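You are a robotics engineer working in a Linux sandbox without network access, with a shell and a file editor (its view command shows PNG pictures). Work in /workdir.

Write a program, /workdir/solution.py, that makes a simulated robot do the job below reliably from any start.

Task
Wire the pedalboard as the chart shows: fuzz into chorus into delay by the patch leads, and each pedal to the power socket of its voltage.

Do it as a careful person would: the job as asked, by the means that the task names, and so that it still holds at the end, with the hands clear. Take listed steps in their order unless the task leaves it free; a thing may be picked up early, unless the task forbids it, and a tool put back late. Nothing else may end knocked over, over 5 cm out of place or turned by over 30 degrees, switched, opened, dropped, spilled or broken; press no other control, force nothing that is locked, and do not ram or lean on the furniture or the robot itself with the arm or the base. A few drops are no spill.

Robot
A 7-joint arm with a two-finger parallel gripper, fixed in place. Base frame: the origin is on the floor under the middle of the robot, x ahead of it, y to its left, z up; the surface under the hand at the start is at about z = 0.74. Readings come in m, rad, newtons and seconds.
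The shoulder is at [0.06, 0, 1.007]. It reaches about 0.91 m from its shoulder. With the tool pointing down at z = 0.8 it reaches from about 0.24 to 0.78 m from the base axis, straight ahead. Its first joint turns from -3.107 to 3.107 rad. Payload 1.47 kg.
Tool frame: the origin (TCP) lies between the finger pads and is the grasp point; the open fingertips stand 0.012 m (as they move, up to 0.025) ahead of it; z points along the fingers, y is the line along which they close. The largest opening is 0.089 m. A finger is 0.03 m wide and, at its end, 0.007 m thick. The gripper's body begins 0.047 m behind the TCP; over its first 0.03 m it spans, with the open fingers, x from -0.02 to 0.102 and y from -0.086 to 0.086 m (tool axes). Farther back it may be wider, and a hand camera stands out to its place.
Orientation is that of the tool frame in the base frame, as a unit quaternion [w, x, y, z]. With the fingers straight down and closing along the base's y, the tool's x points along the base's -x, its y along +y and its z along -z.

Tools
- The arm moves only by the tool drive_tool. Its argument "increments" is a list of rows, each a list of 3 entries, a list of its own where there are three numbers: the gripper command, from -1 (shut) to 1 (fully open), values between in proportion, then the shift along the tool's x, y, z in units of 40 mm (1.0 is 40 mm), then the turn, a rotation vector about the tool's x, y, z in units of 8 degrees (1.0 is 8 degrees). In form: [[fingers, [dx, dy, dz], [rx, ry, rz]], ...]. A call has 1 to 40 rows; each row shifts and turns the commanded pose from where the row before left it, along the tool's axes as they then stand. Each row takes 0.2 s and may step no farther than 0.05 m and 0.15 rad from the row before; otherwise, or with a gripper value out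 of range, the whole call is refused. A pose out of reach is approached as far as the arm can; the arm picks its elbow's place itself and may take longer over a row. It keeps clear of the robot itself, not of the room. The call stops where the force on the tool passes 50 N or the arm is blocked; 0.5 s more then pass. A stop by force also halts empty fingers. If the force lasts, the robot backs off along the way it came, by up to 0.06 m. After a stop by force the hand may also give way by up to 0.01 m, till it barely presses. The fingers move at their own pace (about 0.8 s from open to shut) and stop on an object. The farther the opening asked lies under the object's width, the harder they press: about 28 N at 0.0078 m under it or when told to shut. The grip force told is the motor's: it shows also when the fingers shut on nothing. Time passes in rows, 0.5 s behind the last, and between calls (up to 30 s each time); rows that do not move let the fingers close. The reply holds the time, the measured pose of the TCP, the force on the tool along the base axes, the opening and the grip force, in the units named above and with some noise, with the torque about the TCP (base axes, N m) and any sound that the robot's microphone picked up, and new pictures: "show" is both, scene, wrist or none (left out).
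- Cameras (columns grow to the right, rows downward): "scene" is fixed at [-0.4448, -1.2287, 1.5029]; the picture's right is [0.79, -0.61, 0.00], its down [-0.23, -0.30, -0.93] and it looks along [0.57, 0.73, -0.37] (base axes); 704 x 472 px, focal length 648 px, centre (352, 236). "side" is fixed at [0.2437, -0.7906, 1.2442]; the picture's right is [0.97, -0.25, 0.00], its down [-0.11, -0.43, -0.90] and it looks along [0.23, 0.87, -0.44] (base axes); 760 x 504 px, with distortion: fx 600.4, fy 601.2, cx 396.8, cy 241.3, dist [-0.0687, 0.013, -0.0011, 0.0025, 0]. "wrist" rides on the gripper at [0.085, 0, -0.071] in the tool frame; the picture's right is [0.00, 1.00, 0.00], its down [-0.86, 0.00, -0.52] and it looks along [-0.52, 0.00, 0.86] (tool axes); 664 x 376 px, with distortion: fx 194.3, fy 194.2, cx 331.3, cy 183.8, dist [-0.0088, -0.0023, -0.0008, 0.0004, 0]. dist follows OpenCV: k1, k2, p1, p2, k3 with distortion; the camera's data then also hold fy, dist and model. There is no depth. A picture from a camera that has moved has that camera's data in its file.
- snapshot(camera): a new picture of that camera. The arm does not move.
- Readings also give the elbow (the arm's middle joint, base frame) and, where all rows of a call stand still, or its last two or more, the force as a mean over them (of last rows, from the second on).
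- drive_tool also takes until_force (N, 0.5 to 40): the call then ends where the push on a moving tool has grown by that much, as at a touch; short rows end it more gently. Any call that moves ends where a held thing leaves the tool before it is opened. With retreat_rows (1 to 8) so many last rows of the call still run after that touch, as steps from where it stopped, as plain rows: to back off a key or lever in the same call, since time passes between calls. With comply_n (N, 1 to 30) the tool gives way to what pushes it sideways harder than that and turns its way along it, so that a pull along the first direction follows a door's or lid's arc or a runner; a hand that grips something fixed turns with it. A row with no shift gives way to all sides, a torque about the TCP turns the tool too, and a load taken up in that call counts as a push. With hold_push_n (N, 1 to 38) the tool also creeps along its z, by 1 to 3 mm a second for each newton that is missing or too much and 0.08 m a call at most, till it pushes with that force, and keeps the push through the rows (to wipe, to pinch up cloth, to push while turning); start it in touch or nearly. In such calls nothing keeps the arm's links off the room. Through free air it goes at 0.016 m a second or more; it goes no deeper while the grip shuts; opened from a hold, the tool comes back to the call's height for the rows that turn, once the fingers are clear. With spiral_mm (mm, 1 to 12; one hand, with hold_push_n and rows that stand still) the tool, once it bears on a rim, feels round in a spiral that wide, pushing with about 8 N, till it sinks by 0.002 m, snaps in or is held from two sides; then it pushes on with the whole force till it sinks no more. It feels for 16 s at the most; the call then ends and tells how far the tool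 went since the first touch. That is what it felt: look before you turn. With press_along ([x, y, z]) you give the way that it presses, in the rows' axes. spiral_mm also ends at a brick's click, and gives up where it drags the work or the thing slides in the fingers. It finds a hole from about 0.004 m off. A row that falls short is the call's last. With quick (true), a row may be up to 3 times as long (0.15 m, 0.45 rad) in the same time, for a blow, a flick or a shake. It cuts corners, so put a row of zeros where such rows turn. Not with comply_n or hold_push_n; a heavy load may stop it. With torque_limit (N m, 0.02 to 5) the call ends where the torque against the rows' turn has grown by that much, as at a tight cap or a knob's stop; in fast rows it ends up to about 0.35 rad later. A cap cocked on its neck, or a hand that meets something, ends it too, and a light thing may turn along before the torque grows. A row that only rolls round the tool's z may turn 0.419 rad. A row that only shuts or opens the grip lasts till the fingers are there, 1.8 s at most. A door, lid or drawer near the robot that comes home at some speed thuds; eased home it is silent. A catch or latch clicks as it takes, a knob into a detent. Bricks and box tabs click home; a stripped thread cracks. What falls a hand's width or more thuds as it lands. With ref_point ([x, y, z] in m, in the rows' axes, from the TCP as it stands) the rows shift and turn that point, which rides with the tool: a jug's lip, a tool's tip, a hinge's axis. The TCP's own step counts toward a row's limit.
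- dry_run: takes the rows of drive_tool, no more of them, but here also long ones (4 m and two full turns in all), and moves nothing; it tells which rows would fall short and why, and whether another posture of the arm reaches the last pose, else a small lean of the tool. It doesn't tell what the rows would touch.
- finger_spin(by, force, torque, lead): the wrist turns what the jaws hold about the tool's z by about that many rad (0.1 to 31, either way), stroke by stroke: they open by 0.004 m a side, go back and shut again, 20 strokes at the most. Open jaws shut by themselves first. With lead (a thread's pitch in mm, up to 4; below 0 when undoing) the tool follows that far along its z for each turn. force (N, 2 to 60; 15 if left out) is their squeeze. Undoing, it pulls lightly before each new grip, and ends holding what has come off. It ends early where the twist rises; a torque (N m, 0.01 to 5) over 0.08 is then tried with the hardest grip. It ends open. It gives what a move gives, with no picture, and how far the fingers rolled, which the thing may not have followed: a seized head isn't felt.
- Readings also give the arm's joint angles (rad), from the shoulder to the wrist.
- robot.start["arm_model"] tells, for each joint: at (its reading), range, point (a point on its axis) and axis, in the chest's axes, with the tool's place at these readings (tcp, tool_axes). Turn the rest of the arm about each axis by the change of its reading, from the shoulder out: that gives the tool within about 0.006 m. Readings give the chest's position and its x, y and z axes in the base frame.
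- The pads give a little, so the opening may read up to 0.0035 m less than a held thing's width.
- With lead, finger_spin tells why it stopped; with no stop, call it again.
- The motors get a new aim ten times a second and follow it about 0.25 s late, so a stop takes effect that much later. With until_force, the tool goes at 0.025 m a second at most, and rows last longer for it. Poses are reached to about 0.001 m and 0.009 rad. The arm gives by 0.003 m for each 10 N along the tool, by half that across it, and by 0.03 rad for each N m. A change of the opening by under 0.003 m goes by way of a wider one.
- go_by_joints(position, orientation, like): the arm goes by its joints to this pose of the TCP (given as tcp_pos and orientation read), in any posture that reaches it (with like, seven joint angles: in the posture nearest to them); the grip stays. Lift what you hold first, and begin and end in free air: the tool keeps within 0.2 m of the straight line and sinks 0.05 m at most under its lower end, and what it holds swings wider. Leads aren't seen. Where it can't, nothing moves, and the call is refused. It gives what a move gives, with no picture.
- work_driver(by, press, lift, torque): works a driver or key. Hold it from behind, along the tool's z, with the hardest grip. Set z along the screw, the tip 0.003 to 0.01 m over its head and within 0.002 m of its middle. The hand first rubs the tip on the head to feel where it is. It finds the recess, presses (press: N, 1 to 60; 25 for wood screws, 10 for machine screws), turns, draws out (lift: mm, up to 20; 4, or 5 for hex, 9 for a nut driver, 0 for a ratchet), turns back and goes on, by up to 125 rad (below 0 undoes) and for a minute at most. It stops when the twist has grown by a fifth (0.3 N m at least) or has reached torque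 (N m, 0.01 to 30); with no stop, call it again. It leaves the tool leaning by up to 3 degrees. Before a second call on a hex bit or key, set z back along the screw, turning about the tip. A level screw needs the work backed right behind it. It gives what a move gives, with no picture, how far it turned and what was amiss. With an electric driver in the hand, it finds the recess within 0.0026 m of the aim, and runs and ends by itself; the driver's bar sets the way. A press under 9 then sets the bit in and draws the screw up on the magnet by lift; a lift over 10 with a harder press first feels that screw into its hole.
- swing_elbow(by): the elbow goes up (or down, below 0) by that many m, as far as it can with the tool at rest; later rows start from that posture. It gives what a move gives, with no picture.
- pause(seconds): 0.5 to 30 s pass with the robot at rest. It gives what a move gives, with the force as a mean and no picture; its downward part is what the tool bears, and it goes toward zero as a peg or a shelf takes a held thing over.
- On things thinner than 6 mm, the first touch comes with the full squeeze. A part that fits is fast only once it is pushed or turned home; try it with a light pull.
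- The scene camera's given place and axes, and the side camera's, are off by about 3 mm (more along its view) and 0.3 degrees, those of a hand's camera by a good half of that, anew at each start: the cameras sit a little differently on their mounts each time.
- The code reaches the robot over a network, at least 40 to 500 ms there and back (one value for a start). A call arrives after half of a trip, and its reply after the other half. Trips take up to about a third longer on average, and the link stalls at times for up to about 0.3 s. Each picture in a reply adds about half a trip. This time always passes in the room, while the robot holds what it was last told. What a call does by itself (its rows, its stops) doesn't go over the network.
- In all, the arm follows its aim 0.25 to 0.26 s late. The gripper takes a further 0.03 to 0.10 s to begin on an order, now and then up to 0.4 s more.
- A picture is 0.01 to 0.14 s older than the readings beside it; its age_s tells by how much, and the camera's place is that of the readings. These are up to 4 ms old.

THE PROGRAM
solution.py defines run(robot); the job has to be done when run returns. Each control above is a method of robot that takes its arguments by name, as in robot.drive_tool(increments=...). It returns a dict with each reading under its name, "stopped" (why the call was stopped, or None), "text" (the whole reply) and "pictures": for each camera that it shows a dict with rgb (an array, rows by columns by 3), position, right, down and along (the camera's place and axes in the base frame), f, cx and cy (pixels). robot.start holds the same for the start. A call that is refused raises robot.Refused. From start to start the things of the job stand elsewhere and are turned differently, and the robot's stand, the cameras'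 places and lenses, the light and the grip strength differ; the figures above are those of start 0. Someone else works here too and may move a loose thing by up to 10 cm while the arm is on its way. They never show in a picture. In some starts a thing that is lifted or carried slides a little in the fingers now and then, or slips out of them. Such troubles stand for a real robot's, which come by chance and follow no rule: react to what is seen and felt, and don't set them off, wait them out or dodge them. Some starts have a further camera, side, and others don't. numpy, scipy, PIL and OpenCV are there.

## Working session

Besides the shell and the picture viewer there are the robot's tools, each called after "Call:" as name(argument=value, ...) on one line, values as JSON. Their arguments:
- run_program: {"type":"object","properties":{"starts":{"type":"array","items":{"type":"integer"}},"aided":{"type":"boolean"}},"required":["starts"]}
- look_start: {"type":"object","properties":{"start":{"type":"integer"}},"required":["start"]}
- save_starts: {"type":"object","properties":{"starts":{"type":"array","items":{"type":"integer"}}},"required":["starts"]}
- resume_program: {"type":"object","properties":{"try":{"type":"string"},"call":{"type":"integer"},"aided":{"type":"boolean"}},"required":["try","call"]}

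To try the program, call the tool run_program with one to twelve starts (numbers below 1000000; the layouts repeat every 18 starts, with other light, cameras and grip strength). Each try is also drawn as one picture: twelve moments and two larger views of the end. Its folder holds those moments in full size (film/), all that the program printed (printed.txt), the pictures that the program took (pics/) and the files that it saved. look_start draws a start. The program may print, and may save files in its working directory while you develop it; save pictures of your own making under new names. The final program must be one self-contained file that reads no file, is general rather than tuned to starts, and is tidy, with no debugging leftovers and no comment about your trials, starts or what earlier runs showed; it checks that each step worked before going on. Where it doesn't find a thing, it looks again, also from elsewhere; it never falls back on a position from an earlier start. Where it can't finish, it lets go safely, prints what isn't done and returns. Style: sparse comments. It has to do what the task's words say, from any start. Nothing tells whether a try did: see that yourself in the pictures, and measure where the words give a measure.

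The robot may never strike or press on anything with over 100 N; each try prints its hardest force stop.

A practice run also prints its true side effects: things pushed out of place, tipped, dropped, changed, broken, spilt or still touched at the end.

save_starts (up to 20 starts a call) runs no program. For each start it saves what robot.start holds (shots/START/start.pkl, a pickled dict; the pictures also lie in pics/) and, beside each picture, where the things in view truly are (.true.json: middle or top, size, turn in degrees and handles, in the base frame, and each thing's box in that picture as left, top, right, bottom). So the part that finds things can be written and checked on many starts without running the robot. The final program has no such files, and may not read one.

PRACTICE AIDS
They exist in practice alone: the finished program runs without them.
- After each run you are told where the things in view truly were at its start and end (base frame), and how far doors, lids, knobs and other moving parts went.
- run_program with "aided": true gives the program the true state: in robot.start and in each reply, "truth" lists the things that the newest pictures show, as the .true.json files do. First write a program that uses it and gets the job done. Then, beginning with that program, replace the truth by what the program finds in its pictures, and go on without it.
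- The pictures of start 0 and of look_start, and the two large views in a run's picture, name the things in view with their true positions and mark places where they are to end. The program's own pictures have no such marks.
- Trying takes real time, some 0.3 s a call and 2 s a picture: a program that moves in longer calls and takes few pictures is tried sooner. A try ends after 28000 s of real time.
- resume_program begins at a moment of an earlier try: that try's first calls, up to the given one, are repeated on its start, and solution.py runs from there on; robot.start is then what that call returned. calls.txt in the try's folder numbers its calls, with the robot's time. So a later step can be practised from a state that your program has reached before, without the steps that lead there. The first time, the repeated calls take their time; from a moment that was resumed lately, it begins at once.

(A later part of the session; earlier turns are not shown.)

```bash
cd /workdir && ls && wc -l src/*.py final.py solution.py && diff -r src_v4 src | head -400
```

```text
__pycache__
an1.py
assemble.py
ba0.py
build.sh
cam0.py
cases.py
core.py
dev1.py
dev2.py
dev3.py
dev4.py
dev5.py
dev6.py
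dev7.py
ds.py
ed.py
final.py
lib0.py
mont.py
n.sh
ov.py
pics
pm.py
runs
shots
solution.py
solution_dev_stub.py
src
src_v1
src_v2
src_v3
src_v4
start0
t1.py
t10.py
t11.py
t12.py
t13.py
t14.py
t15.py
t16.py
t17.py
t18.py
t19.py
t2.py
t20.py
t20x.py
t21.py
t22.py
t23.py
t24.py
t25.py
t3.py
t30.py
t31.py
t32.py
t33.py
t34.py
t4.py
t5.py
t6.py
t7.py
t8.py
t9.py
t_kin.py
t_spot.py
tmp
truthtab.py
   173 src/a_base.py
   107 src/b_board.py
   345 src/c_leads.py
   167 src/d_hand.py
   470 src/e_job.py
  1250 final.py
  1216 solution.py
  3728 total
diff -r src_v4/a_base.py src/a_base.py
28a29
> CAMERA_REACH = 0.105
31a33,34
> GRIP_HEIGHT = FINGER_REACH + 0.0013
> STEEPEST = -0.4
155a159,163
> 
>     def cramps(self, spots, heading):
>         """How far the camera, behind fingers at these spots, reaches over the board or far out beside it."""
>         x, y, _ = np.moveaxis(self.local(spots - CAMERA_REACH * unit(heading)), -1, 0)
>         return np.maximum(np.maximum(x + 0.01, np.abs(y) - HALF_WIDTH - 0.06), 0)
diff -r src_v4/c_leads.py src/c_leads.py
60a61,66
>     def grounded(self, bench):
>         """This plug with its front on the mat: level, unless its tail is plainly raised."""
>         rise = max(self.rise, STEEPEST) if self.rise < -0.05 else 0.0
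>         height = max(self.lead.radius, 0.003 - self.lead.pin * np.sin(rise))
>         return Plug(self.lead, np.r_[self.nose[:2], bench + height], self.heading, rise)
> 
314c320
<     def resting_place(self, grip, turns, anchor):
---
>     def resting_place(self, grip, facing, turns, anchor, avoid):
328c334,336
<                     + 50 * np.maximum(np.abs(self.board.local(spots)[:, :2]) - HALF_WIDTH, 0).sum(1))
---
>                     + 50 * np.maximum(np.abs(self.board.local(spots)[:, :2]) - HALF_WIDTH, 0).sum(1)
>                     + 50 * self.board.cramps(spots, facing + turn) + 10 * self.board.cramps(holds, heading)
>                     + 0.25 * sum(np.linalg.norm(holds - place, axis=1) < 0.025 for place in avoid))
diff -r src_v4/e_job.py src/e_job.py
176,177c176,185
<     def grip_pose(self, spot, heading):
<         return np.r_[spot[:2], self.board.origin[2] + FINGER_REACH + 0.0013], attitude(heading)
---
>     def low_pose(self, spot, heading):
>         return np.r_[spot[:2], self.board.origin[2] + GRIP_HEIGHT], attitude(heading)
> 
>     def grip_pose(self, grip, heading):
>         """The hand leans with a plug whose tail is raised."""
>         if not grip.on_body:
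>             return self.low_pose(grip.spot, heading)
>         plug = grip.plug.grounded(self.board.origin[2])
>         axes = attitude(heading, plug.rise * np.cos(heading - plug.heading))
>         return plug.nose - grip.behind * plug.axis - (GRIP_HEIGHT - grip.radius) * axes[:, 2], axes
180c188,195
<         return self.pose(-GRIP_BEHIND - gap, SOCKETS[name], SOCKET_HEIGHT + FINGER_REACH + 0.0013 - lead.radius)
---
>         return self.pose(-GRIP_BEHIND - gap, SOCKETS[name], SOCKET_HEIGHT + GRIP_HEIGHT - lead.radius)
> 
>     def poses_for(self, grip, heading, name):
>         return [self.grip_pose(grip, heading)] + ([self.socket_pose(grip.plug.lead, name)] if name else [])
> 
>     def feasible(self, grip, heading, name):
>         roomy = self.board.cramps(grip.spot, heading) == 0
>         return roomy and any(self.hand.arm.postures(self.poses_for(grip, heading, name)))
186,187c201,205
<     def least_skew(self, plug, name):
<         """The least skew of the fingers on a plug with which the arm gets it to that socket, or None."""
---
>     def least_skew(self, clutter, plug, name):
>         """The least skew of the fingers on a plug with which it can go straight to that socket, or None."""
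>         lift = plug.nose[2] - plug.grounded(self.board.origin[2]).nose[2]
>         if abs(lift) > 0.003 or not STEEPEST < plug.rise < 0.12:
>             return None
190,191c208
<             poses = [self.grip_pose(plug.middle, plug.heading + skew), self.socket_pose(plug.lead, name)]
<             if abs(turn - skew) < np.pi / 2 and any(self.hand.arm.postures(poses)):
---
>             if abs(turn - skew) < 2.6 and self.feasible(clutter.body_grip(plug, 0.0, skew), plug.heading + skew, name):
206,207c223
<             flat = abs(plug.nose[2] - board.origin[2] - lead.radius) < 0.003 and abs(plug.rise) < 0.12
<             skew = self.least_skew(plug, name) if flat else None
---
>             skew = self.least_skew(clutter, plug, name)
220c236
<             return option[0] + 0.4 * sum(np.linalg.norm((option[1].spot - spot)[:2]) < 0.012 for spot in self.tried)
---
>             return option[0] + 0.4 * sum(np.linalg.norm((option[1].spot - old.spot)[:2]) < 0.012 for old in self.tried)
225,228c241,247
<             heading = grip.heading + np.pi * (np.cos(grip.heading - self.board.heading) < -0.1)
<             if any(self.hand.arm.postures([self.grip_pose(grip.spot, heading)])):
<                 self.tried.append(grip.spot)
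<                 return grip, heading, name
---
>             headings = [grip.heading] if name else [grip.heading, grip.heading + np.pi]
>             if not grip.on_body and np.cos(grip.heading - self.board.heading) < -0.1:
>                 headings.reverse()
>             for heading in headings:
>                 if self.feasible(grip, heading, name):
>                     self.tried.append(grip)
>                     return grip, heading, name
234c253
<         position, axes = self.grip_pose(grip.spot, heading)
---
>         position, axes = self.grip_pose(grip, heading)
236c255
<         sight = self.sight(*self.route(position + 0.07 * UP + 0.008 * unit(heading), axes))
---
>         sight = self.sight(*self.route(position - 0.07 * axes[:, 2] + 0.008 * unit(heading), axes))
242,248c261,267
<             plug = plug.fitted(plan.sights + [sight], bench)
<             position, axes = self.grip_pose(grip.spot + plug.middle - grip.plug.middle,
<                                             heading + plug.heading - grip.plug.heading)
<         if hand.travel((position + 0.04 * UP, axes), (position + 0.017 * UP, axes), pace=0.005, until_force=4):
<             hand.settle(position + 0.017 * UP, axes, 0.001)
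<             hand.travel((position - 0.0006 * UP * (not grip.on_body), axes), pace=0.003, until_force=4)
<         if hand.position[2] - position[2] > 0.006:
---
>             plug = plug.fitted(plan.sights + [sight], bench).grounded(bench)
>             position, axes = self.grip_pose(grip._replace(plug=plug), heading + plug.heading - grip.plug.heading)
>         back = -axes[:, 2]
>         if hand.travel((position + 0.04 * back, axes), (position + 0.017 * back, axes), pace=0.005, until_force=4):
>             hand.settle(position + 0.017 * back, axes, 0.001)
>             hand.travel((position - 0.0006 * back * (not grip.on_body), axes), pace=0.003, until_force=4)
>         if (hand.position - position) @ back > 0.006:
255c274
<         return Plug(plug.lead, nose, plug.heading + skew)
---
>         return Plug(plug.lead, nose, plug.heading + skew, plug.rise)
272c291,292
<         spot, turn = clutter.resting_place(grip, turns, anchor)
---
>         avoid = [old.spot for old in self.tried if old.on_body]
>         spot, turn = clutter.resting_place(grip, heading, turns, anchor, avoid)
274c294
<         position, axes = self.grip_pose(spot, heading + turn)
---
>         position, axes = self.low_pose(spot, heading + turn)
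329,331c349
<         ahead = -hand.axes[:, 0] * [1, 1, 0]
<         reach = (plug.nose - hand.position) @ ahead + lead.pin
<         tip = hand.axes.T @ (reach * ahead + (board.origin[2] + lead.radius - hand.position[2]) * UP)
---
>         tip = (plug.nose + lead.pin * plug.axis - hand.position) @ hand.axes * [1, 0, 1]
336c354
<         if not self.carry(grip, (raised, hand.axes), self.pose(-reach - 0.035, SOCKETS[name] + aside, 0.085)):
---
>         if not self.carry(grip, (raised, hand.axes), self.pose(tip[0] - 0.035, SOCKETS[name] + aside, 0.085)):
357c375
<         self.prepare([self.grip_pose(grip.spot, heading)] + ([self.socket_pose(lead, name)] if name else []))
---
>         self.prepare(self.poses_for(grip, heading, name))
359c377
<         firm = self.hand.position[2] - self.board.origin[2] - FINGER_REACH < lead.radius - 0.002
---
>         firm = (plug.nose - self.hand.position) @ self.hand.axes[:, 2] < FINGER_REACH - 0.002
390c408
<                 hand.travel(self.grip_pose(spot, self.board.heading), pace=0.003, until_force=4)
---
>                 hand.travel(self.low_pose(spot, self.board.heading), pace=0.003, until_force=4)
```

```bash
cd /workdir && cat src/a_base.py src/b_board.py
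```

```text
"""Wires the pedalboard: two patch leads and three power leads, guided by the hand camera."""
from typing import NamedTuple

import cv2
import numpy as np
from scipy import ndimage
from scipy.optimize import least_squares
from scipy.spatial.transform import Rotation
from scipy.special import expit

UP = np.array([0.0, 0.0, 1.0])
BENCH = 0.74

# Board axes: x into the sockets, y to the left, origin on the bench under the middle of the socket row.
SOCKETS = {
    'fuzz IN': 0.2375, 'fuzz 9V': 0.2025, 'fuzz OUT': 0.1675,
    'power 9V': 0.1055, 'power 18V': 0.0655, 'power 12V': 0.0255,
    'chorus IN': -0.0375, 'chorus 12V': -0.0725, 'chorus OUT': -0.1075,
    'delay IN': -0.1675, 'delay 18V': -0.2025, 'delay OUT': -0.2375,
}
SOCKET_HEIGHT = 0.038
PEDAL_HEIGHT = 0.066
PEDAL_DEPTH = 0.118
LEDGE = 0.013
HALF_WIDTH = 0.275
PEDAL_HUES = {0.2025: 13, -0.0725: 197, -0.2025: 122}

FINGER_REACH = 0.025
CAMERA_REACH = 0.105
FULL_OPENING = 0.089
PLAY = 0.0045
GRIP_BEHIND = 0.02
GRIP_HEIGHT = FINGER_REACH + 0.0013
STEEPEST = -0.4
TETHER = 0.31
SPRING_BACK = 0.025
WELL_IN = 0.014
OFF_IMAGE = -999.0
SHOULDER = np.array([0.06, 0.0])
MAST = np.array([-0.13, 0.165])


class Lead(NamedTuple):
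    colour: str
    sockets: tuple
    radius: float
    body: float
    pin: float
    cable: float


PATCH = dict(radius=0.007, body=0.032, pin=0.030, cable=0.0025)
POWER = dict(radius=0.006, body=0.0265, pin=0.0095, cable=0.00175)
RELIEF = 0.010
CHART = [
    Lead('yellow', ('fuzz OUT', 'chorus IN'), **PATCH),
    Lead('red', ('chorus OUT', 'delay IN'), **PATCH),
    Lead('white', ('chorus 12V', 'power 12V'), **POWER),
    Lead('black', ('fuzz 9V', 'power 9V'), **POWER),
    Lead('blue', ('delay 18V', 'power 18V'), **POWER),
]


class Setback(Exception):
    """A step did not work out."""


class Trapped(Exception):
    """The hand cannot go on."""


def unit(heading):
    return np.array([np.cos(heading), np.sin(heading), 0.0])


def bearing(point):
    return np.arctan2(point[1], point[0] - SHOULDER[0])


def within_reach(point):
    distance = np.clip(np.linalg.norm(point[:2] - SHOULDER), 0.27, 0.68)
    return np.r_[SHOULDER + distance * unit(bearing(point))[:2], point[2]]


def wrap(angle):
    return (angle + np.pi) % (2 * np.pi) - np.pi


def ramp(x, low, high):
    return np.clip((x - low) / (high - low), 0, 1)


def blur(image, sigma):
    return cv2.GaussianBlur(image, (0, 0), sigma)


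def grow(image, reach):
    return cv2.dilate(image, np.ones((2 * reach + 1,) * 2, np.uint8))


def spin(rotvec):
    return cv2.Rodrigues(np.asarray(rotvec, float))[0]


def rotvec(matrix):
    return Rotation.from_matrix(matrix).as_rotvec()


def attitude(heading, pitch=0.0):
    """Tool axes: fingers down, the camera facing along heading, the fingertips swung ahead by pitch."""
    return spin(heading * UP) @ spin([0, -pitch, 0]) @ np.diag([-1.0, 1.0, -1.0])


class View:
    """One picture with its camera; mount is a correction (shift, turn) in the camera's axes."""

    def __init__(self, picture, mount=np.zeros(6)):
        self.picture = picture
        self.rgb = np.ascontiguousarray(picture['rgb'][..., :3])
        u, _, vt = np.linalg.svd(np.array([picture['right'], picture['down'], picture['along']], float))
        self.axes = spin(mount[3:]) @ u @ vt
        self.origin = np.array(picture['position'], float) - mount[:3] @ self.axes
        self.focal = np.array([picture['f'], picture.get('fy', picture['f'])], float)
        self.centre = np.array([picture['cx'], picture['cy']], float)
        self.dist = np.array(picture.get('dist', np.zeros(5)), float)

    def project(self, points):
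        q = (np.asarray(points) - self.origin) @ self.axes.T
        depth = np.maximum(q[..., 2], 1e-6)
        x, y = np.clip(q[..., 0] / depth, -2.2, 2.2), np.clip(q[..., 1] / depth, -2.2, 2.2)
        k1, k2, p1, p2, k3 = self.dist
        r2 = x * x + y * y
        gain = 1 + r2 * (k1 + r2 * (k2 + r2 * k3))
        u = x * gain + 2 * p1 * x * y + p2 * (r2 + 2 * x * x)
        v = y * gain + p1 * (r2 + 2 * y * y) + 2 * p2 * x * y
        return np.where(q[..., 2:] > 0.01, np.stack([u, v], -1) * self.focal + self.centre, OFF_IMAGE)

    def sample(self, image, points, blank=0.0, order=cv2.INTER_LINEAR):
        uv = self.project(points).astype(np.float32)
        flat = uv.reshape(-1, uv.shape[-2], 2)
        out = cv2.remap(image, flat, None, order, borderMode=cv2.BORDER_CONSTANT, borderValue=[blank] * 4)
        return out.reshape(uv.shape[:-1] + image.shape[2:])


class Board:
    def __init__(self, x, y, heading, bench=BENCH):
        self.origin = np.array([x, y, bench])
        self.heading = heading
        self.axes = spin(heading * UP)

    def point(self, local):
        return np.asarray(local, float) @ self.axes.T + self.origin

    def local(self, point):
        return (np.asarray(point) - self.origin) @ self.axes

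    def socket(self, name):
        return self.point([0, SOCKETS[name], SOCKET_HEIGHT])

    def cramps(self, spots, heading):
        """How far the camera, behind fingers at these spots, reaches over the board or far out beside it."""
        x, y, _ = np.moveaxis(self.local(spots - CAMERA_REACH * unit(heading)), -1, 0)
        return np.maximum(np.maximum(x + 0.01, np.abs(y) - HALF_WIDTH - 0.06), 0)

    def moved(self, ahead, left, turn, up=0.0):
        x, y, z = self.point([ahead, left, up])
        return Board(x, y, self.heading + turn, z)


def grid(*axes):
    return np.stack(np.meshgrid(*axes, indexing='ij'), -1)


def spot_board(views):
    """Rough pose of the board from the three coloured pedals, or None."""
    cell = 0.005
    ticks = np.arange(-1.1, 1.1, cell)
    plane = grid(ticks, ticks, [BENCH + PEDAL_HEIGHT - 0.005])[:, :, 0]
    cover = {side: 0 for side in PEDAL_HUES}
    for view in views:
        hue, sat, val = cv2.split(cv2.cvtColor(view.rgb.astype(np.float32) / 255, cv2.COLOR_RGB2HSV))
        for side, own in PEDAL_HUES.items():
            off = np.abs((hue - own + 180) % 360 - 180)
            warm = own < 60
            mask = (off < (9 if warm else 22)) & (sat > (0.7 if warm else 0.42)) & (val > 0.08)
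            flat = view.sample(mask.astype(np.float32), plane)
            patch = blur(flat, 0.03 / cell) - 0.5 * blur(flat, 0.09 / cell)
            cover[side] = cover[side] + np.maximum(patch, 0) / len(views)
    best = (0.0, None)
    for heading in np.radians(np.arange(-180, 180, 2)):
        score = 1.0
        for side, image in cover.items():
            dx, dy, _ = (unit(heading) * PEDAL_DEPTH / 4 + unit(heading + np.pi / 2) * side) / cell
            score = score * cv2.warpAffine(image, np.float32([[1, 0, -dy], [0, 1, -dx]]), image.shape)
        score *= plane[..., :2] @ unit(heading)[:2] > 0.3
        i, j = np.unravel_index(score.argmax(), score.shape)
        if score[i, j] > best[0]:
            best = (score[i, j], Board(ticks[i], ticks[j], heading))
    return best[1] if best[0] ** (1 / 3) > 0.15 else None


class RingMap:
    """How ring-like the plane of the socket faces looks around each point, in one view."""
    CELL = 0.0005
    RADIUS = 0.0068

    def __init__(self, view, board, span):
        self.view, self.board = view, board
        self.ys = np.arange(-0.245 - span - self.RADIUS, 0.245 + span + self.RADIUS, self.CELL)
        self.zs = SOCKET_HEIGHT + np.arange(-span - self.RADIUS, span + self.RADIUS, self.CELL)
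        points = board.point(grid([0.0], self.ys, self.zs)[0])
        image = np.log(np.maximum(view.sample(view.rgb.astype(np.float32), points, order=cv2.INTER_CUBIC), 0) + 8)
        reach = int(self.RADIUS / self.CELL)
        radius = np.hypot(*np.mgrid[-reach:reach + 1, -reach:reach + 1])
        disc = (radius <= reach).astype(np.float32)
        level = cv2.filter2D(image, -1, disc) ** 2 / disc.sum()
        total = cv2.filter2D(image * image, -1, disc) - level
        radial = -level
        for inner in np.arange(0, reach, 1.5):
            ring = disc * ((radius >= inner) & (radius < inner + 1.5))
            radial += cv2.filter2D(image, -1, ring) ** 2 / ring.sum()
        inside = cv2.erode(view.sample(np.ones(view.rgb.shape[:2], np.float32), points), disc.astype(np.uint8))
        self.score = radial.sum(-1) / (total.sum(-1) + 0.004 * disc.sum()) * (inside > 0.99)

    def index(self, points):
        eye, local = self.board.local(self.view.origin), self.board.local(points)
        hit = eye + (local - eye) * (eye[0] / (eye[0] - local[..., :1]))
        return np.stack([hit[..., 1] - self.ys[0], hit[..., 2] - self.zs[0]]) / self.CELL

    def peak(self, point, reach):
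        """Pixel of the ring's centre near a point, or None."""
        i, j = np.round(self.index(point)).astype(int)
        n = int(reach / self.CELL) + 1
        if min(i, j) < n or i + n >= len(self.ys) or j + n >= len(self.zs):
            return None
        window = self.score[i - n:i + n + 1, j - n:j + n + 1]
        a, b = np.unravel_index(window.argmax(), window.shape)
        if window[a, b] < 0.55 or min(a, b) == 0 or max(a, b) == 2 * n:
            return None
        fine = [0.5 * (lo - hi) / min(lo - 2 * mid + hi, -1e-6)
                for lo, mid, hi in (window[a - 1:a + 2, b], window[a, b - 1:b + 2])]
        local = [0, self.ys[i - n + a] + fine[0] * self.CELL, self.zs[j - n + b] + fine[1] * self.CELL]
        return self.view.project(self.board.point(local))


def match_sockets(views, board, names, span=0.03):
    """Slides and turns the socket row to where the views show the rings of these sockets."""
    maps = [RingMap(view, board, span + 0.02) for view in views]
    shifts = np.arange(-span, span, 0.0015)
    poses = grid(shifts, shifts, np.radians(np.arange(-7, 7, 0.4))).reshape(-1, 3)
    along = np.array([SOCKETS[name] for name in names])
    local = np.stack([poses[:, :1] - along * np.sin(poses[:, 2:]), poses[:, 1:2] + along * np.cos(poses[:, 2:]),
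                      np.full((len(poses), len(along)), SOCKET_HEIGHT)], -1)
    points = board.point(local)
    votes = sum(ndimage.map_coordinates(ndimage.maximum_filter(m.score, 5) ** 3, m.index(points), order=1) for m in maps)
    return board.moved(*poses[votes.sum(1).argmax()])


def sight_sockets(view, board, names, reach):
    rings = RingMap(view, board, reach + 0.002)
    found = {name: rings.peak(board.socket(name), reach) for name in names}
    return {name: pixel for name, pixel in found.items() if pixel is not None}


def fit_board(views, sightings, board, mount=None, slack=0.02):
    """Best board pose for the sighted sockets; with no mount given, the camera's mount is fitted too."""
    def unpack(x):
        return board.moved(*x[:3], x[3] * (mount is None)), (x[4:] if mount is None else mount)

    def misses(x):
        trial, offset = unpack(x)
        return np.concatenate([View(view.picture, offset).project(list(map(trial.socket, seen))) - list(seen.values())
                               for view, seen in zip(views, sightings) if seen])

    spread = np.array([slack, slack, slack * 2, 0.001] + [0.002] * 3 + [0.003] * 3)
    fit = least_squares(lambda x: np.r_[misses(x).ravel(), 0.15 * x / spread], np.zeros(10),
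                        loss='cauchy', f_scale=0.4, x_scale=1e-3)
    return *unpack(fit.x), np.linalg.norm(misses(fit.x), axis=1)
```

```bash
cd /workdir && cat src/c_leads.py
```

```text
class Sight:
    """A picture of the hand camera, sorted into the colours of the leads as they compare with the mat."""

    def __init__(self, view, board, tcp, axes, opening):
        self.view = view
        half = opening / 2
        finger = [(0.016, half + 0.009, 0.027), (0.016, half + 0.018, -0.014), (0.02, half + 0.03, -0.028),
                  (0.02, 0.1, -0.045), (0.03, 0.1, -0.06)]
        outline = np.array(finger + [(x, -y, z) for x, y, z in finger[::-1]])
        self.clear = 1 - self.mask([view.project(tcp + outline @ axes.T)])
        strips = np.linspace(-HALF_WIDTH, HALF_WIDTH, 23)
        blocks = [view.project(board.point(grid(xs, strips[i:i + 2], zs))).reshape(-1, 2) for i in range(22)
                  for xs, zs in (([0.0, 0.15, 0.4], [0.0, PEDAL_HEIGHT + 0.003]), ([-LEDGE, 0.0], [0.0, 0.017]))]
        blocks = [block[block[:, 0] != OFF_IMAGE].astype(np.float32) for block in blocks]
        self.open = self.clear * (1 - self.mask([cv2.convexHull(block) for block in blocks if len(block)]))

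        logs = np.log(cv2.GaussianBlur(view.rgb.astype(np.float32), (0, 0), 0.6) + 6)
        tint = np.dstack([logs[..., 0] - logs[..., 1], logs[..., 2] - logs[..., 1], logs.mean(-1)])
        mat = board.point(grid(np.arange(-0.28, -0.02, 0.005), np.arange(-0.3, 0.27, 0.005), [0.0])[:, :, 0])
        level = np.median(view.sample(tint, mat)[view.sample(self.open, mat) > 0.99], 0)
        red, blue, light = cv2.split(tint - level)
        self.bare = ramp(np.hypot(red, blue), 0.13, 0.07) * self.open
        self.open *= blur(self.bare, 12) > 0.15 * blur(self.open, 12)
        light = light - 0.8 * blur(light * (self.bare + 1e-3), 6) / blur(self.bare + 1e-3, 6)
        grey = (ramp(red + blue, 0.06, 0.15) * ramp(red, -0.01, 0.04) * ramp(red, 0.42, 0.28)
                * ramp(blue, -0.03, 0.03) * ramp(blue, 0.26, 0.17))
        self.colours = {
            'yellow': ramp(-blue, 0.35, 0.8) * ramp(red, 0.75, 0.55),
            'red': ramp(red, 0.35, 0.8) * ramp(-blue, 0.3, 0.15),
            'blue': ramp(blue, 0.2, 0.45) * ramp(red, 0.15, 0.0),
        }
        self.colours['white'] = grey * ramp(light, 0.2, 0.5) * (1 - self.others('white'))
        dark = grey * ramp(light, 0.45, 0.2) * (1 - self.others('black'))
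        self.colours['black'] = ramp(blur(dark, 0.8), 0.1, 0.6)

    def mask(self, polygons):
        image = np.zeros(self.view.rgb.shape[:2], np.float32)
        for polygon in polygons:
            cv2.fillPoly(image, [np.round(polygon).astype(np.int32)], 1.0)
        return image

    def others(self, colour):
        return np.max([image if name == 'black' else grow(image, 1)
                       for name, image in self.colours.items() if name != colour], 0)

    def read(self, colour, points):
        """How much of that colour shows toward the points, and how far nothing else stands in the way."""
        own = self.colours[colour]
        both = self.view.sample(np.dstack([own, self.open * np.maximum(1 - self.others(colour), own)]), points)
        return both[..., 0], both[..., 1]


class Plug:
    """Pose of a plug: the middle of its body's front face and the way its pin points."""

    def __init__(self, lead, nose, heading, rise=0.0):
        self.lead, self.nose, self.heading, self.rise = lead, np.array(nose, float), heading, rise
        self.axis = unit(heading) * np.cos(rise) + UP * np.sin(rise)
        self.middle = self.nose - self.axis * lead.body / 2

    def grounded(self, bench):
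        """This plug with its front on the mat: level, unless its tail is plainly raised."""
        rise = max(self.rise, STEEPEST) if self.rise < -0.05 else 0.0
        height = max(self.lead.radius, 0.003 - self.lead.pin * np.sin(rise))
        return Plug(self.lead, np.r_[self.nose[:2], bench + height], self.heading, rise)

    def cover(self, eye, points):
        """How far the body, and the thinner parts of its colour, cover the rays from eye through the points."""
        ray, offset = points - eye, eye - self.nose
        along = ray @ self.axis
        across, aside = ray - along[..., None] * self.axis, offset - (offset @ self.axis) * self.axis
        speed = np.linalg.norm(across, axis=-1)
        nearest = -(across @ aside) / speed ** 2
        miss = np.linalg.norm(aside + nearest[..., None] * across, axis=-1)
        station = offset @ self.axis + nearest * along

        def tube(rear, front, radius):
            chord = np.abs(along) / speed * np.sqrt(np.maximum(radius ** 2 - miss ** 2, 1e-7))
            return expit(np.min([radius - miss, station + chord - rear, front - station + chord], 0) / 0.0005)

        lead = self.lead
        taper = np.interp(station, [-lead.body - RELIEF, -lead.body], [1.2 * lead.cable, 0.6 * lead.radius])
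        rest = tube(-0.1, -0.01, taper)
        if lead.colour == 'black':  # the metal pin looks much like this plug
            rest = np.maximum(rest, tube(-0.01, lead.pin, 0.0028))
        return tube(-lead.body, 0, lead.radius), rest

    def surroundings(self, sights):
        lead = self.lead
        spots = grid(np.arange(-lead.body - RELIEF - 0.012, 0.018, 0.001), np.linspace(-1, 1, 27) * (lead.radius + 0.005))
        for sight in sights:
            side = np.cross(self.axis, self.nose - sight.view.origin)
            points = self.nose + spots @ [self.axis, side / np.linalg.norm(side)]
            yield sight.view.origin, points, *sight.read(lead.colour, points)

    def likeness(self, sights):
        """Near 1 if the sights show a plug right here, near 0 if they don't."""
        shown, seen = np.zeros(3), np.zeros(3)
        for eye, points, own, known in self.surroundings(sights):
            body, rest = self.cover(eye, points)
            zones = np.array([body * (1 - rest), rest * (1 - body), 1 - np.maximum(body, rest)])
            shown += (zones * known * own).sum((1, 2))
            seen += (zones * known).sum((1, 2))
        return float(shown / np.maximum(seen, [100, 40, 200]) @ [0.75, 0.25, -1.0])

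    def fitted(self, sights, bench):
        """The pose nearby that best matches the outlines in the sights."""
        def pose(x):
            return Plug(self.lead, self.nose + x[:3], self.heading + x[3], self.rise + x[4])

        def misses(x):
            plug = pose(x)
            flat = [(plug.nose[2] - bench - self.lead.radius) / 0.0015, plug.rise / 0.05]
            return np.concatenate([flat] + [((np.maximum(*plug.cover(eye, points)) - own) * known).ravel()
                                            for eye, points, own, known in patches])

        patches = list(self.surroundings(sights))
        return pose(least_squares(misses, np.zeros(5), x_scale=[0.002] * 3 + [0.1] * 2, ftol=1e-3, max_nfev=15).x)


def seating(lead, name, board, sights):
    """How much of a plug of this lead the sights show at that socket, and how far it stands out."""
    def outlines(gap):
        plug = Plug(lead, board.socket(name) - gap * unit(board.heading), board.heading)
        return np.array([np.maximum(*plug.cover(*ray)) for ray in zip(eyes, points)])

    apart = [abs(board.local(sight.view.origin)[1] - SOCKETS[name]) for sight in sights]
    near = [sight for sight, distance in zip(sights, apart) if distance <= max(0.12, min(apart))]
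    eyes, points, own, known = map(np.array, zip(*Plug(lead, board.socket(name), board.heading).surroundings(near)))
    gap = min(np.arange(-0.004, 0.0125, 0.001), key=lambda gap: np.sum(known * (outlines(gap) - own) ** 2))
    seen = known * outlines(0)
    DEBUG.setdefault('gaps', {})[name] = gap, np.sum(seen * own) / max(seen.sum(), 30)
    return np.sum(seen * own) / max(seen.sum(), 30), gap


class Plan:
    """What a few sights show of the mat before the board, as rasters in the board's axes."""
    CELL = 0.0015
    XS = np.arange(-0.30, 0.03, CELL)
    YS = np.arange(-0.42, 0.38, CELL)

    def __init__(self, board, sights):
        self.board, self.sights = board, sights
        bare = np.max([sight.view.sample(sight.bare, self.layer(0.0)) for sight in sights], 0)
        self.off_mat = grow(1 - grow(bare, 8), 8) > 0.5
        self.inland = (grow(self.off_mat.astype(np.uint8), 5) == 0) | (self.XS > -0.06)[:, None]

    def layer(self, height):
        return self.board.point(grid(self.XS, self.YS, [height])[:, :, 0])

    def at(self, raster, points):
        local = self.board.local(points)
        index = [(local[..., 0] - self.XS[0]) / self.CELL, (local[..., 1] - self.YS[0]) / self.CELL]
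        return ndimage.map_coordinates(raster.astype(np.float32), index, order=1, mode='nearest')

    def evidence(self, lead, points):
        """From -1 where the lead is not to 1 where it is; 0 where that can't be seen."""
        readings = [sight.read(lead.colour, points) for sight in self.sights]
        return sum((2 * own - 1) * known for own, known in readings) / np.maximum(sum(k for _, k in readings), 1)

    def plugs(self, lead):
        """The plugs of a lead that lie on the mat, the plainest first."""
        evidence, bench = self.evidence(lead, self.layer(lead.radius)), self.board.origin[2]
        ticks = np.arange(-24, 25) * self.CELL
        headings = np.radians(np.arange(-180, 180, 10))
        scores = []
        for heading in headings:
            along, across, _ = np.moveaxis(grid(ticks, ticks, [0])[:, :, 0] @ spin(heading * UP), -1, 0)
            ahead, aside = along - lead.body / 2, np.abs(across)
            body = (ahead < 0) & (ahead > -lead.body) & (aside < lead.radius)
            tail = (ahead < -lead.body) & (along > -0.034) & (aside < 0.004)
            halo = (ahead < 0.009) & (along > -0.034) & (aside < lead.radius + 0.006) & ~body & ~tail
            kernel = 0.42 * body / body.sum() + 0.08 * tail / tail.sum() - 0.5 * halo / halo.sum()
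            scores.append(cv2.filter2D(evidence, -1, kernel, borderType=cv2.BORDER_CONSTANT))
        best = np.max(scores, 0) * self.inland
        found = []
        for i, j in sorted(np.argwhere((best == grow(best, 5)) & (best > 0.4)), key=lambda p: -best[tuple(p)])[:5]:
            middle = self.board.point([self.XS[i], self.YS[j], lead.radius])
            heading = self.board.heading + headings[np.argmax([score[i, j] for score in scores])]
            for way in (heading, heading + np.pi):
                plug = Plug(lead, middle + unit(way) * lead.body / 2, way).fitted(self.sights, bench)
                found.append((plug.likeness(self.sights), plug))
        plugs = []
        for likeness, plug in sorted(found, key=lambda pair: -pair[0]):
            plug.like = likeness
            if likeness > DEBUG.get('like', 0.5) and all(np.linalg.norm(p.middle - plug.middle) > 0.011 for p in plugs):
                plugs.append(plug.fitted(self.sights, bench)); plugs[-1].like = likeness
        return plugs

    def trace(self, plug):
        """Points 4 mm apart along the cable behind a plug, as far as it lies on the mat."""
        evidence = blur(np.maximum(*(self.evidence(plug.lead, self.layer(z)) for z in (plug.lead.cable, 0.006))), 0.7)
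        points, heading = [plug.nose - plug.axis * (plug.lead.body + RELIEF)], plug.heading + np.pi
        for step in range(42):
            kink, bend = grid(np.linspace(-0.25, 0.25, 11), np.linspace(-0.16, 0.16, 9)).reshape(-1, 2).T
            ways = heading + kink[:, None] + bend[:, None] * np.arange(7)
            arcs = points[-1] + 0.004 * np.cumsum(np.stack([np.cos(ways), np.sin(ways), 0 * ways], -1), 1)
            scores = self.at(evidence, arcs).mean(1) - 0.5 * np.abs(kink) - 0.7 * np.abs(bend)
            pick = scores.argmax()
            if scores[pick] < -0.15:
                break
            points.append(arcs[pick, 0])
            heading = ways[pick, 0]
        return np.array(points)

    def hanging_cable(self, lead, name):
        """Points 4 mm apart along the cable of the plug in a socket, till it comes down on the mat."""
        points = [self.board.point([-lead.body - RELIEF, SOCKETS[name], SOCKET_HEIGHT])]
        way, nudges = -unit(self.board.heading), grid(*[np.linspace(-0.25, 0.25, 11)] * 2).reshape(-1, 2)
        while len(points) < 36 and points[-1][2] > self.board.origin[2] + 0.006:
            side = np.cross(UP, way)
            ways = way + nudges @ [side, np.cross(way, side)]
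            ways /= np.linalg.norm(ways, axis=1, keepdims=True)
            lines = points[-1] + 0.004 * np.arange(1, 6)[:, None, None] * ways
            scores = (self.evidence(lead, lines).mean(0) - 0.4 * np.linalg.norm(nudges, axis=1)
                      - 2 * np.maximum(np.abs(ways[:, 2] + 0.2) - 0.2, 0))
            if scores.max() < -0.3:
                break
            way = ways[scores.argmax()]
            points.append(points[-1] + 0.004 * way)
        return np.array(points)

    def strands(self, lead):
        """Places and headings of straight bits of a lead's cable that lie on the mat."""
        evidence = self.evidence(lead, self.layer(lead.cable))
        ticks = np.arange(-11, 12) * self.CELL
        headings = np.radians(np.arange(-80, 81, 10))
        scores = []
        for heading in headings:
            along, aside, _ = np.abs(np.moveaxis(grid(ticks, ticks, [0])[:, :, 0] @ spin(heading * UP), -1, 0))
            core, flanks = (along < 0.014) & (aside < 0.0015), (along < 0.014) & (abs(aside - 0.006) < 0.002)
            scores.append(cv2.filter2D(evidence, -1, 0.5 * core / core.sum() - 0.5 * flanks / flanks.sum()))
        best = np.max(scores, 0) * self.inland
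        return [(self.board.point([self.XS[i], self.YS[j], lead.cable]),
                 self.board.heading + headings[np.argmax([score[i, j] for score in scores])])
                for i, j in np.argwhere((best == grow(best, 3)) & (best > 0.5))]


class Grip(NamedTuple):
    """A place to take hold of a lead: on the body of a plug, or on the cable behind it."""
    plug: Plug
    spot: np.ndarray
    heading: float
    behind: float
    cost: float

    @property
    def on_body(self):
        return self.behind < self.plug.lead.body + RELIEF

    @property
    def radius(self):
        return self.plug.lead.radius if self.on_body else self.plug.lead.cable

    @property
    def span(self):
        """Half the width that the fingers have to straddle."""
        return self.radius + 0.016 * abs(np.sin(self.heading - self.plug.heading)) * self.on_body


class Clutter:
    """What is in the fingers' way: the lead itself, other leads lying flat, and all that stands higher."""

    def __init__(self, plan, lead, filled):
        self.plan, self.board, self.lead = plan, plan.board, lead
        unseen, own = 128, 1 << CHART.index(lead)
        coded = []
        for sight in plan.sights:
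            bits = sum((grow(blur(sight.colours[each.colour], 0.6), 1) > 0.6) << i for i, each in enumerate(CHART))
            coded.append(np.where(sight.open > 0, bits, unseen).astype(np.uint8))
        low = high = 0
        for height in np.arange(0.003, 0.05, 0.0035):
            points, once, twice, solid = plan.layer(height), 0, 0, True
            for sight, image in zip(plan.sights, coded):
                bits = sight.view.sample(image, points, unseen, cv2.INTER_NEAREST)
                once, twice, solid = once | bits, twice | once & bits, solid & (bits > 0)
            low, high = (low | twice * solid, high) if height < 0.016 else (low, high | twice * solid)
        xs, ys = np.moveaxis(grid(plan.XS, plan.YS), -1, 0)
        tall = (high & (unseen - 1 - own) > 0) | (xs > -LEDGE)
        for name, other in filled.items():
            tall |= (xs > -other.body - RELIEF - 0.012) & (np.abs(ys - SOCKETS[name]) < 0.010)
        self.own = (low | high) & own > 0
        blocked = grow((tall | plan.off_mat).astype(np.uint8), 2)
        for name in set(lead.sockets) & set(filled):
            for x, y, _ in self.board.local(plan.hanging_cable(lead, name)):
                blocked |= np.hypot(xs - x, ys - y) < 0.004
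        self.others = np.maximum(2.0 * (low & (unseen - 1 - own) > 0), 6.0 * blocked)

    def crowding(self, spots, heading, radius, margin=0):
        """How badly fingers around something of this radius would be hindered at each spot."""
        foot = grid(np.linspace(-0.015, 0.015, 11), np.linspace(-1, 1, 21) * (radius + PLAY + 0.008), [0.0]).reshape(-1, 3)
        points = np.asarray(spots)[..., None, :] + foot @ spin(heading * UP).T
        own = self.plan.at(self.own, points[..., np.abs(foot[:, 1]) > radius + 0.0045, :])
        turn = heading - self.board.heading
        overhang = self.board.local(spots)[..., 0] + 0.058 * abs(np.sin(turn)) + 0.015 * abs(np.cos(turn))
        others = self.plan.at(grow(self.others, margin), points)
        return others.mean(-1) + 3 * own.mean(-1) + 2 * ramp(overhang, -0.006, 0.004)

    def body_grip(self, plug, extra, skew=0.0):
        """A grip so much behind the best one; fingers that come down skewed turn the plug as they shut."""
        grip = Grip(plug, plug.nose - (GRIP_BEHIND + extra) * plug.axis, plug.heading + skew, GRIP_BEHIND + extra, 0.0)
        return grip._replace(cost=self.crowding(grip.spot, grip.heading, grip.span) + 15 * extra + 0.3 * abs(skew))

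    def cable_grips(self, plug):
        lead, cable = self.lead, self.plan.trace(plug)
        for i in range(3, len(cable) - 4):
            ahead, here, behind = cable[max(i - 4, 0)], cable[i], cable[i + 4]
            spot, heading = (ahead + 2 * here + behind) / 4, np.arctan2(*(ahead - behind)[1::-1])
            bend = np.linalg.norm(spot - here)
            yield Grip(plug, spot, heading, lead.body + RELIEF + 0.004 * i,
                       self.crowding(spot, heading, lead.cable) + 0.45 + 0.012 * i + 60 * max(bend - 0.001, 0))

    def blind_grips(self, place):
        """Grips on the cable, for drawing out a plug that is hidden near that place."""
        for spot, heading in self.plan.strands(self.lead):
            apart = max(np.linalg.norm((spot - place)[:2]), 0.06)
            yield Grip(Plug(self.lead, spot + apart * unit(heading), heading), spot, heading, apart,
                       self.crowding(spot, heading, self.lead.cable) + 5 * apart)

    def resting_place(self, grip, facing, turns, anchor, avoid):
        """Where to take a grip, and by which of the turns, so that the plug comes to lie in the clear."""
        moves = grid(np.arange(-0.11, 0.041, 0.01), np.arange(-0.1, 0.101, 0.01), [0.0]).reshape(-1, 3) @ self.board.axes.T
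        spots, length = grip.spot + moves, np.linalg.norm(moves, axis=1)
        kept = moves if grip.on_body else moves * (1 - SPRING_BACK / np.maximum(length, SPRING_BACK))[:, None]
        options = []
        for turn in turns:
            heading = grip.plug.heading + turn
            holds = grip.spot + kept + spin(turn * UP) @ (grip.plug.nose - GRIP_BEHIND * grip.plug.axis - grip.spot)
            tips = holds + unit(heading) * (GRIP_BEHIND + self.lead.pin)
            cost = (self.crowding(holds, heading, self.lead.radius, 5) + self.crowding(holds, heading, self.lead.radius)
                    + 0.2 * self.plan.at(grow(self.others, 3), tips) + 1.5 * length
                    + 0.5 * abs(wrap(heading - bearing(grip.spot)))
                    + 20 * np.maximum(-0.15 - self.board.local(holds)[:, 0], 0)
                    + 50 * np.maximum(np.abs(self.board.local(spots)[:, :2]) - HALF_WIDTH, 0).sum(1)
                    + 50 * self.board.cramps(spots, facing + turn) + 10 * self.board.cramps(holds, heading)
                    + 0.25 * sum(np.linalg.norm(holds - place, axis=1) < 0.025 for place in avoid))
            if not grip.on_body:
                cost += 15 * np.maximum(moves @ unit(grip.heading) + 0.045, 0) + 0.25 * sum(
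                    self.crowding(grip.spot + share * moves, grip.heading + share * turn, grip.radius)
                    for share in (0.2, 0.4, 0.6, 0.8, 1.0))
            if anchor is not None:
                tether = max(TETHER - grip.behind, np.linalg.norm(grip.spot - anchor))
                cost += 40 * np.maximum(np.linalg.norm(spots - anchor, axis=1) - tether, 0)
            options.append((cost.min(), spots[cost.argmin()], turn))
        return min(options, key=lambda option: option[0])[1:]
```

```bash
cd /workdir && cat src/d_hand.py
```

```text
class Arm:
    """Kinematics, used to choose a posture in which the wrist has room to turn."""

    def __init__(self, start):
        model, chest = start['arm_model'], np.array(start['chest position'])
        self.zero, self.limits = np.array(model['at']), np.array(model['range'])
        self.points, self.axes = np.array(model['point']) + chest, np.array(model['axis'])
        self.tcp, self.tool = np.array(model['tcp']) + chest, np.array(model['tool_axes']).T

    def forward(self, joints):
        turn, shift, places = np.eye(3), np.zeros(3), []
        for point, axis, angle in zip(self.points, self.axes, joints - self.zero):
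            places.append(turn @ point + shift)
            turn = turn @ spin(axis * angle)
            shift = places[-1] - turn @ point
        return turn @ self.tcp + shift, turn @ self.tool, places

    def swivel(self, joints):
        """How far the elbow is swung to the left of straight up."""
        places = self.forward(joints)[2]
        reach, elbow = places[5] - places[1], places[3] - places[1]
        left = np.cross(UP, reach)
        return np.arctan2(elbow @ left, elbow @ np.cross(reach, left) / np.linalg.norm(reach))

    def solve(self, position, axes, swivel, side):
        """Joints for a pose, the last one unwound from its stop on that side; None if there are none."""
        def miss(joints):
            tcp, tool, _ = self.forward(joints)
            return np.r_[tcp - position, 0.2 * rotvec(axes.T @ tool), 0.1 * (self.swivel(joints) - swivel)]

        lean = np.clip(swivel / 0.6, -1, 1)
        twist = wrap(np.arctan2(-axes[1, 0], -axes[0, 0]) - bearing(position))
        seed = [bearing(position) + 0.8 * lean, 0.8, -1.1 * lean, 1.8, 0.6 * lean, 1.1, side * np.pi - 0.5 * lean - twist]
        fit = least_squares(miss, seed, method='lm', xtol=1e-4, max_nfev=300)
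        elbow, shoulder = self.forward(fit.x)[2][3][:2], self.points[1][:2]
        upper_arm = shoulder + np.linspace(0, 1, 6)[:, None] * (elbow - shoulder)
        clear = np.linalg.norm(upper_arm - MAST, axis=1).min() > 0.145
        free = np.all((fit.x > self.limits[:, 0] + 0.12) & (fit.x < self.limits[:, 1] - 0.12))
        return fit.x if fit.cost < 1e-6 and clear and free else None

    def postures(self, poses):
        """Every (swivel, side) that serves all the poses, the plainest first."""
        for swivel in np.radians([35, 50, 65, 80, 15, 1]):
            for side in (-1, 1):
                if all(self.solve(*pose, side * swivel, side) is not None for pose in poses):
                    yield side * swivel, side


class Hand:
    def __init__(self, robot):
        self.robot, self.reading = robot, robot.start
        self.arm = Arm(robot.start)
        self.command = float(np.clip(2 * robot.start['opening'] / FULL_OPENING - 1, -1, 1))
        self.mount = np.zeros(6)
        self.snapped = False

    @property
    def position(self):
        return np.array(self.reading['tcp_pos'], float)

    @property
    def axes(self):
        w, x, y, z = self.reading['orientation']
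        return Rotation.from_quat([x, y, z, w]).as_matrix()

    @property
    def force(self):
        return np.array(self.reading.get('mean force', self.reading['wrist_force']), float)

    def rows(self, poses, pace):
        rows, here, facing = [], self.position, self.axes
        for position, axes in poses:
            shift, turn = position - here, rotvec(facing.T @ axes)
            n = int(max(np.linalg.norm(shift) / pace, np.linalg.norm(turn) / min(0.13, max(5 * pace, 0.02)))) + 1
            for i in range(n):
                step = (facing @ spin(turn * i / n)).T @ shift / n
                rows.append([self.command, (step / 0.04).tolist(), (turn / n / np.radians(8)).tolist()])
            here, facing = position, axes
        return rows

    def drive(self, rows, **options):
        for first in range(0, len(rows), 40):
            self.reading = self.robot.drive_tool(increments=rows[first:first + 40], **options)
            self.snapped |= 'snap' in str(self.reading.get('heard'))
            if self.reading['stopped']:
                return False
        return True

    def rest(self, count):
        return [[self.command, [0, 0, 0], [0, 0, 0]]] * count

    def travel(self, *poses, pace=0.04, **options):
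        """Straight lines through the poses; tells whether the hand got there unhindered."""
        return self.drive(self.rows(poses, pace), **options)

    def settle(self, position, axes, within):
        for attempt in range(4):
            if np.linalg.norm(self.position - position) < within and np.linalg.norm(rotvec(self.axes.T @ axes)) < 0.007:
                break
            self.drive(self.rows([(position, axes)], 0.02) + self.rest(1))

    def set_opening(self, opening):
        self.command = 2 * opening / FULL_OPENING - 1

    def fingers(self, opening):
        self.set_opening(opening)
        self.drive(self.rest(1))

    def let_go(self, back=0.0):
        """Opens the fingers and rises till no loop of a lead can stay round them, giving way to any that pulls."""
        self.fingers(np.clip(self.reading['opening'] + 0.008, 0.012, FULL_OPENING))
        start, axes = self.position + back * self.axes[:, 0], self.axes
        for attempt in range(12):
            clear, top = (np.r_[start[:2], max(start[2], BENCH + height)] for height in (0.085, 0.235))
            if self.travel((start, axes), (clear, axes), (within_reach(top), axes), pace=0.005, until_force=4):
                if self.reading['opening'] < 0.002:
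                    raise Trapped('the fingers do not open')
                return
            self.drive(self.rest(3))
            DEBUG.setdefault('caught', []).append((self.position, self.force))
            start = self.position + 0.015 * unit(np.arctan2(self.force[1], self.force[0]))
            if start[2] > BENCH + 0.09:
                start -= 0.01 * UP
                self.travel((start, axes), pace=0.005, until_force=6)
                self.fingers(0.012 if attempt % 2 else 0.007)
        raise Trapped('the hand does not come free')

    def look(self, *poses):
        """A picture of the hand camera, after going through the poses."""
        rows = self.rows(poses, 0.04) + self.rest(2)
        self.drive(rows[:-40])
        if not self.drive(rows[-40:], show='wrist'):
            self.drive(self.rest(2), show='wrist')
        if np.linalg.norm(self.force) > 8:
            raise Setback('something is caught on the hand')
        return View(self.reading['pictures']['wrist'], self.mount)

    @property
    def side(self):
        return 1 if self.reading['joint angles'][6] > 0 else -1

    def prepare(self, poses, clearings):
        """Takes up a posture that serves all the poses; it is changed high up, at one of the clearings."""
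        joints = np.array(self.reading['joint angles'])
        now = self.arm.swivel(joints)
        same = self.arm.solve(self.position, self.axes, now, self.side)
        if same is not None and np.abs(same - joints).max() < 0.3 and now * self.side > 0.35:
            if all(self.arm.solve(*pose, now, self.side) is not None for pose in poses):
                return
        for swivel, side in self.arm.postures(poses):
            for position in clearings:
                axes = attitude(bearing(position) + 0.3 * side)
                like = self.arm.solve(position, axes, swivel, side)
                if like is None:
                    continue
                raised = np.r_[self.position[:2], max(self.position[2], position[2] - 0.1)]
                self.travel((raised, self.axes), (position, attitude(bearing(position) + 0.3 * self.side)))
                try:
                    self.reading = self.robot.go_by_joints(
                        position=position.tolist(), like=like.tolist(),
                        orientation=Rotation.from_matrix(axes).as_quat()[[3, 0, 1, 2]].tolist())
                    return
                except self.robot.Refused:
                    continue
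        raise Setback('no posture of the arm serves')
```

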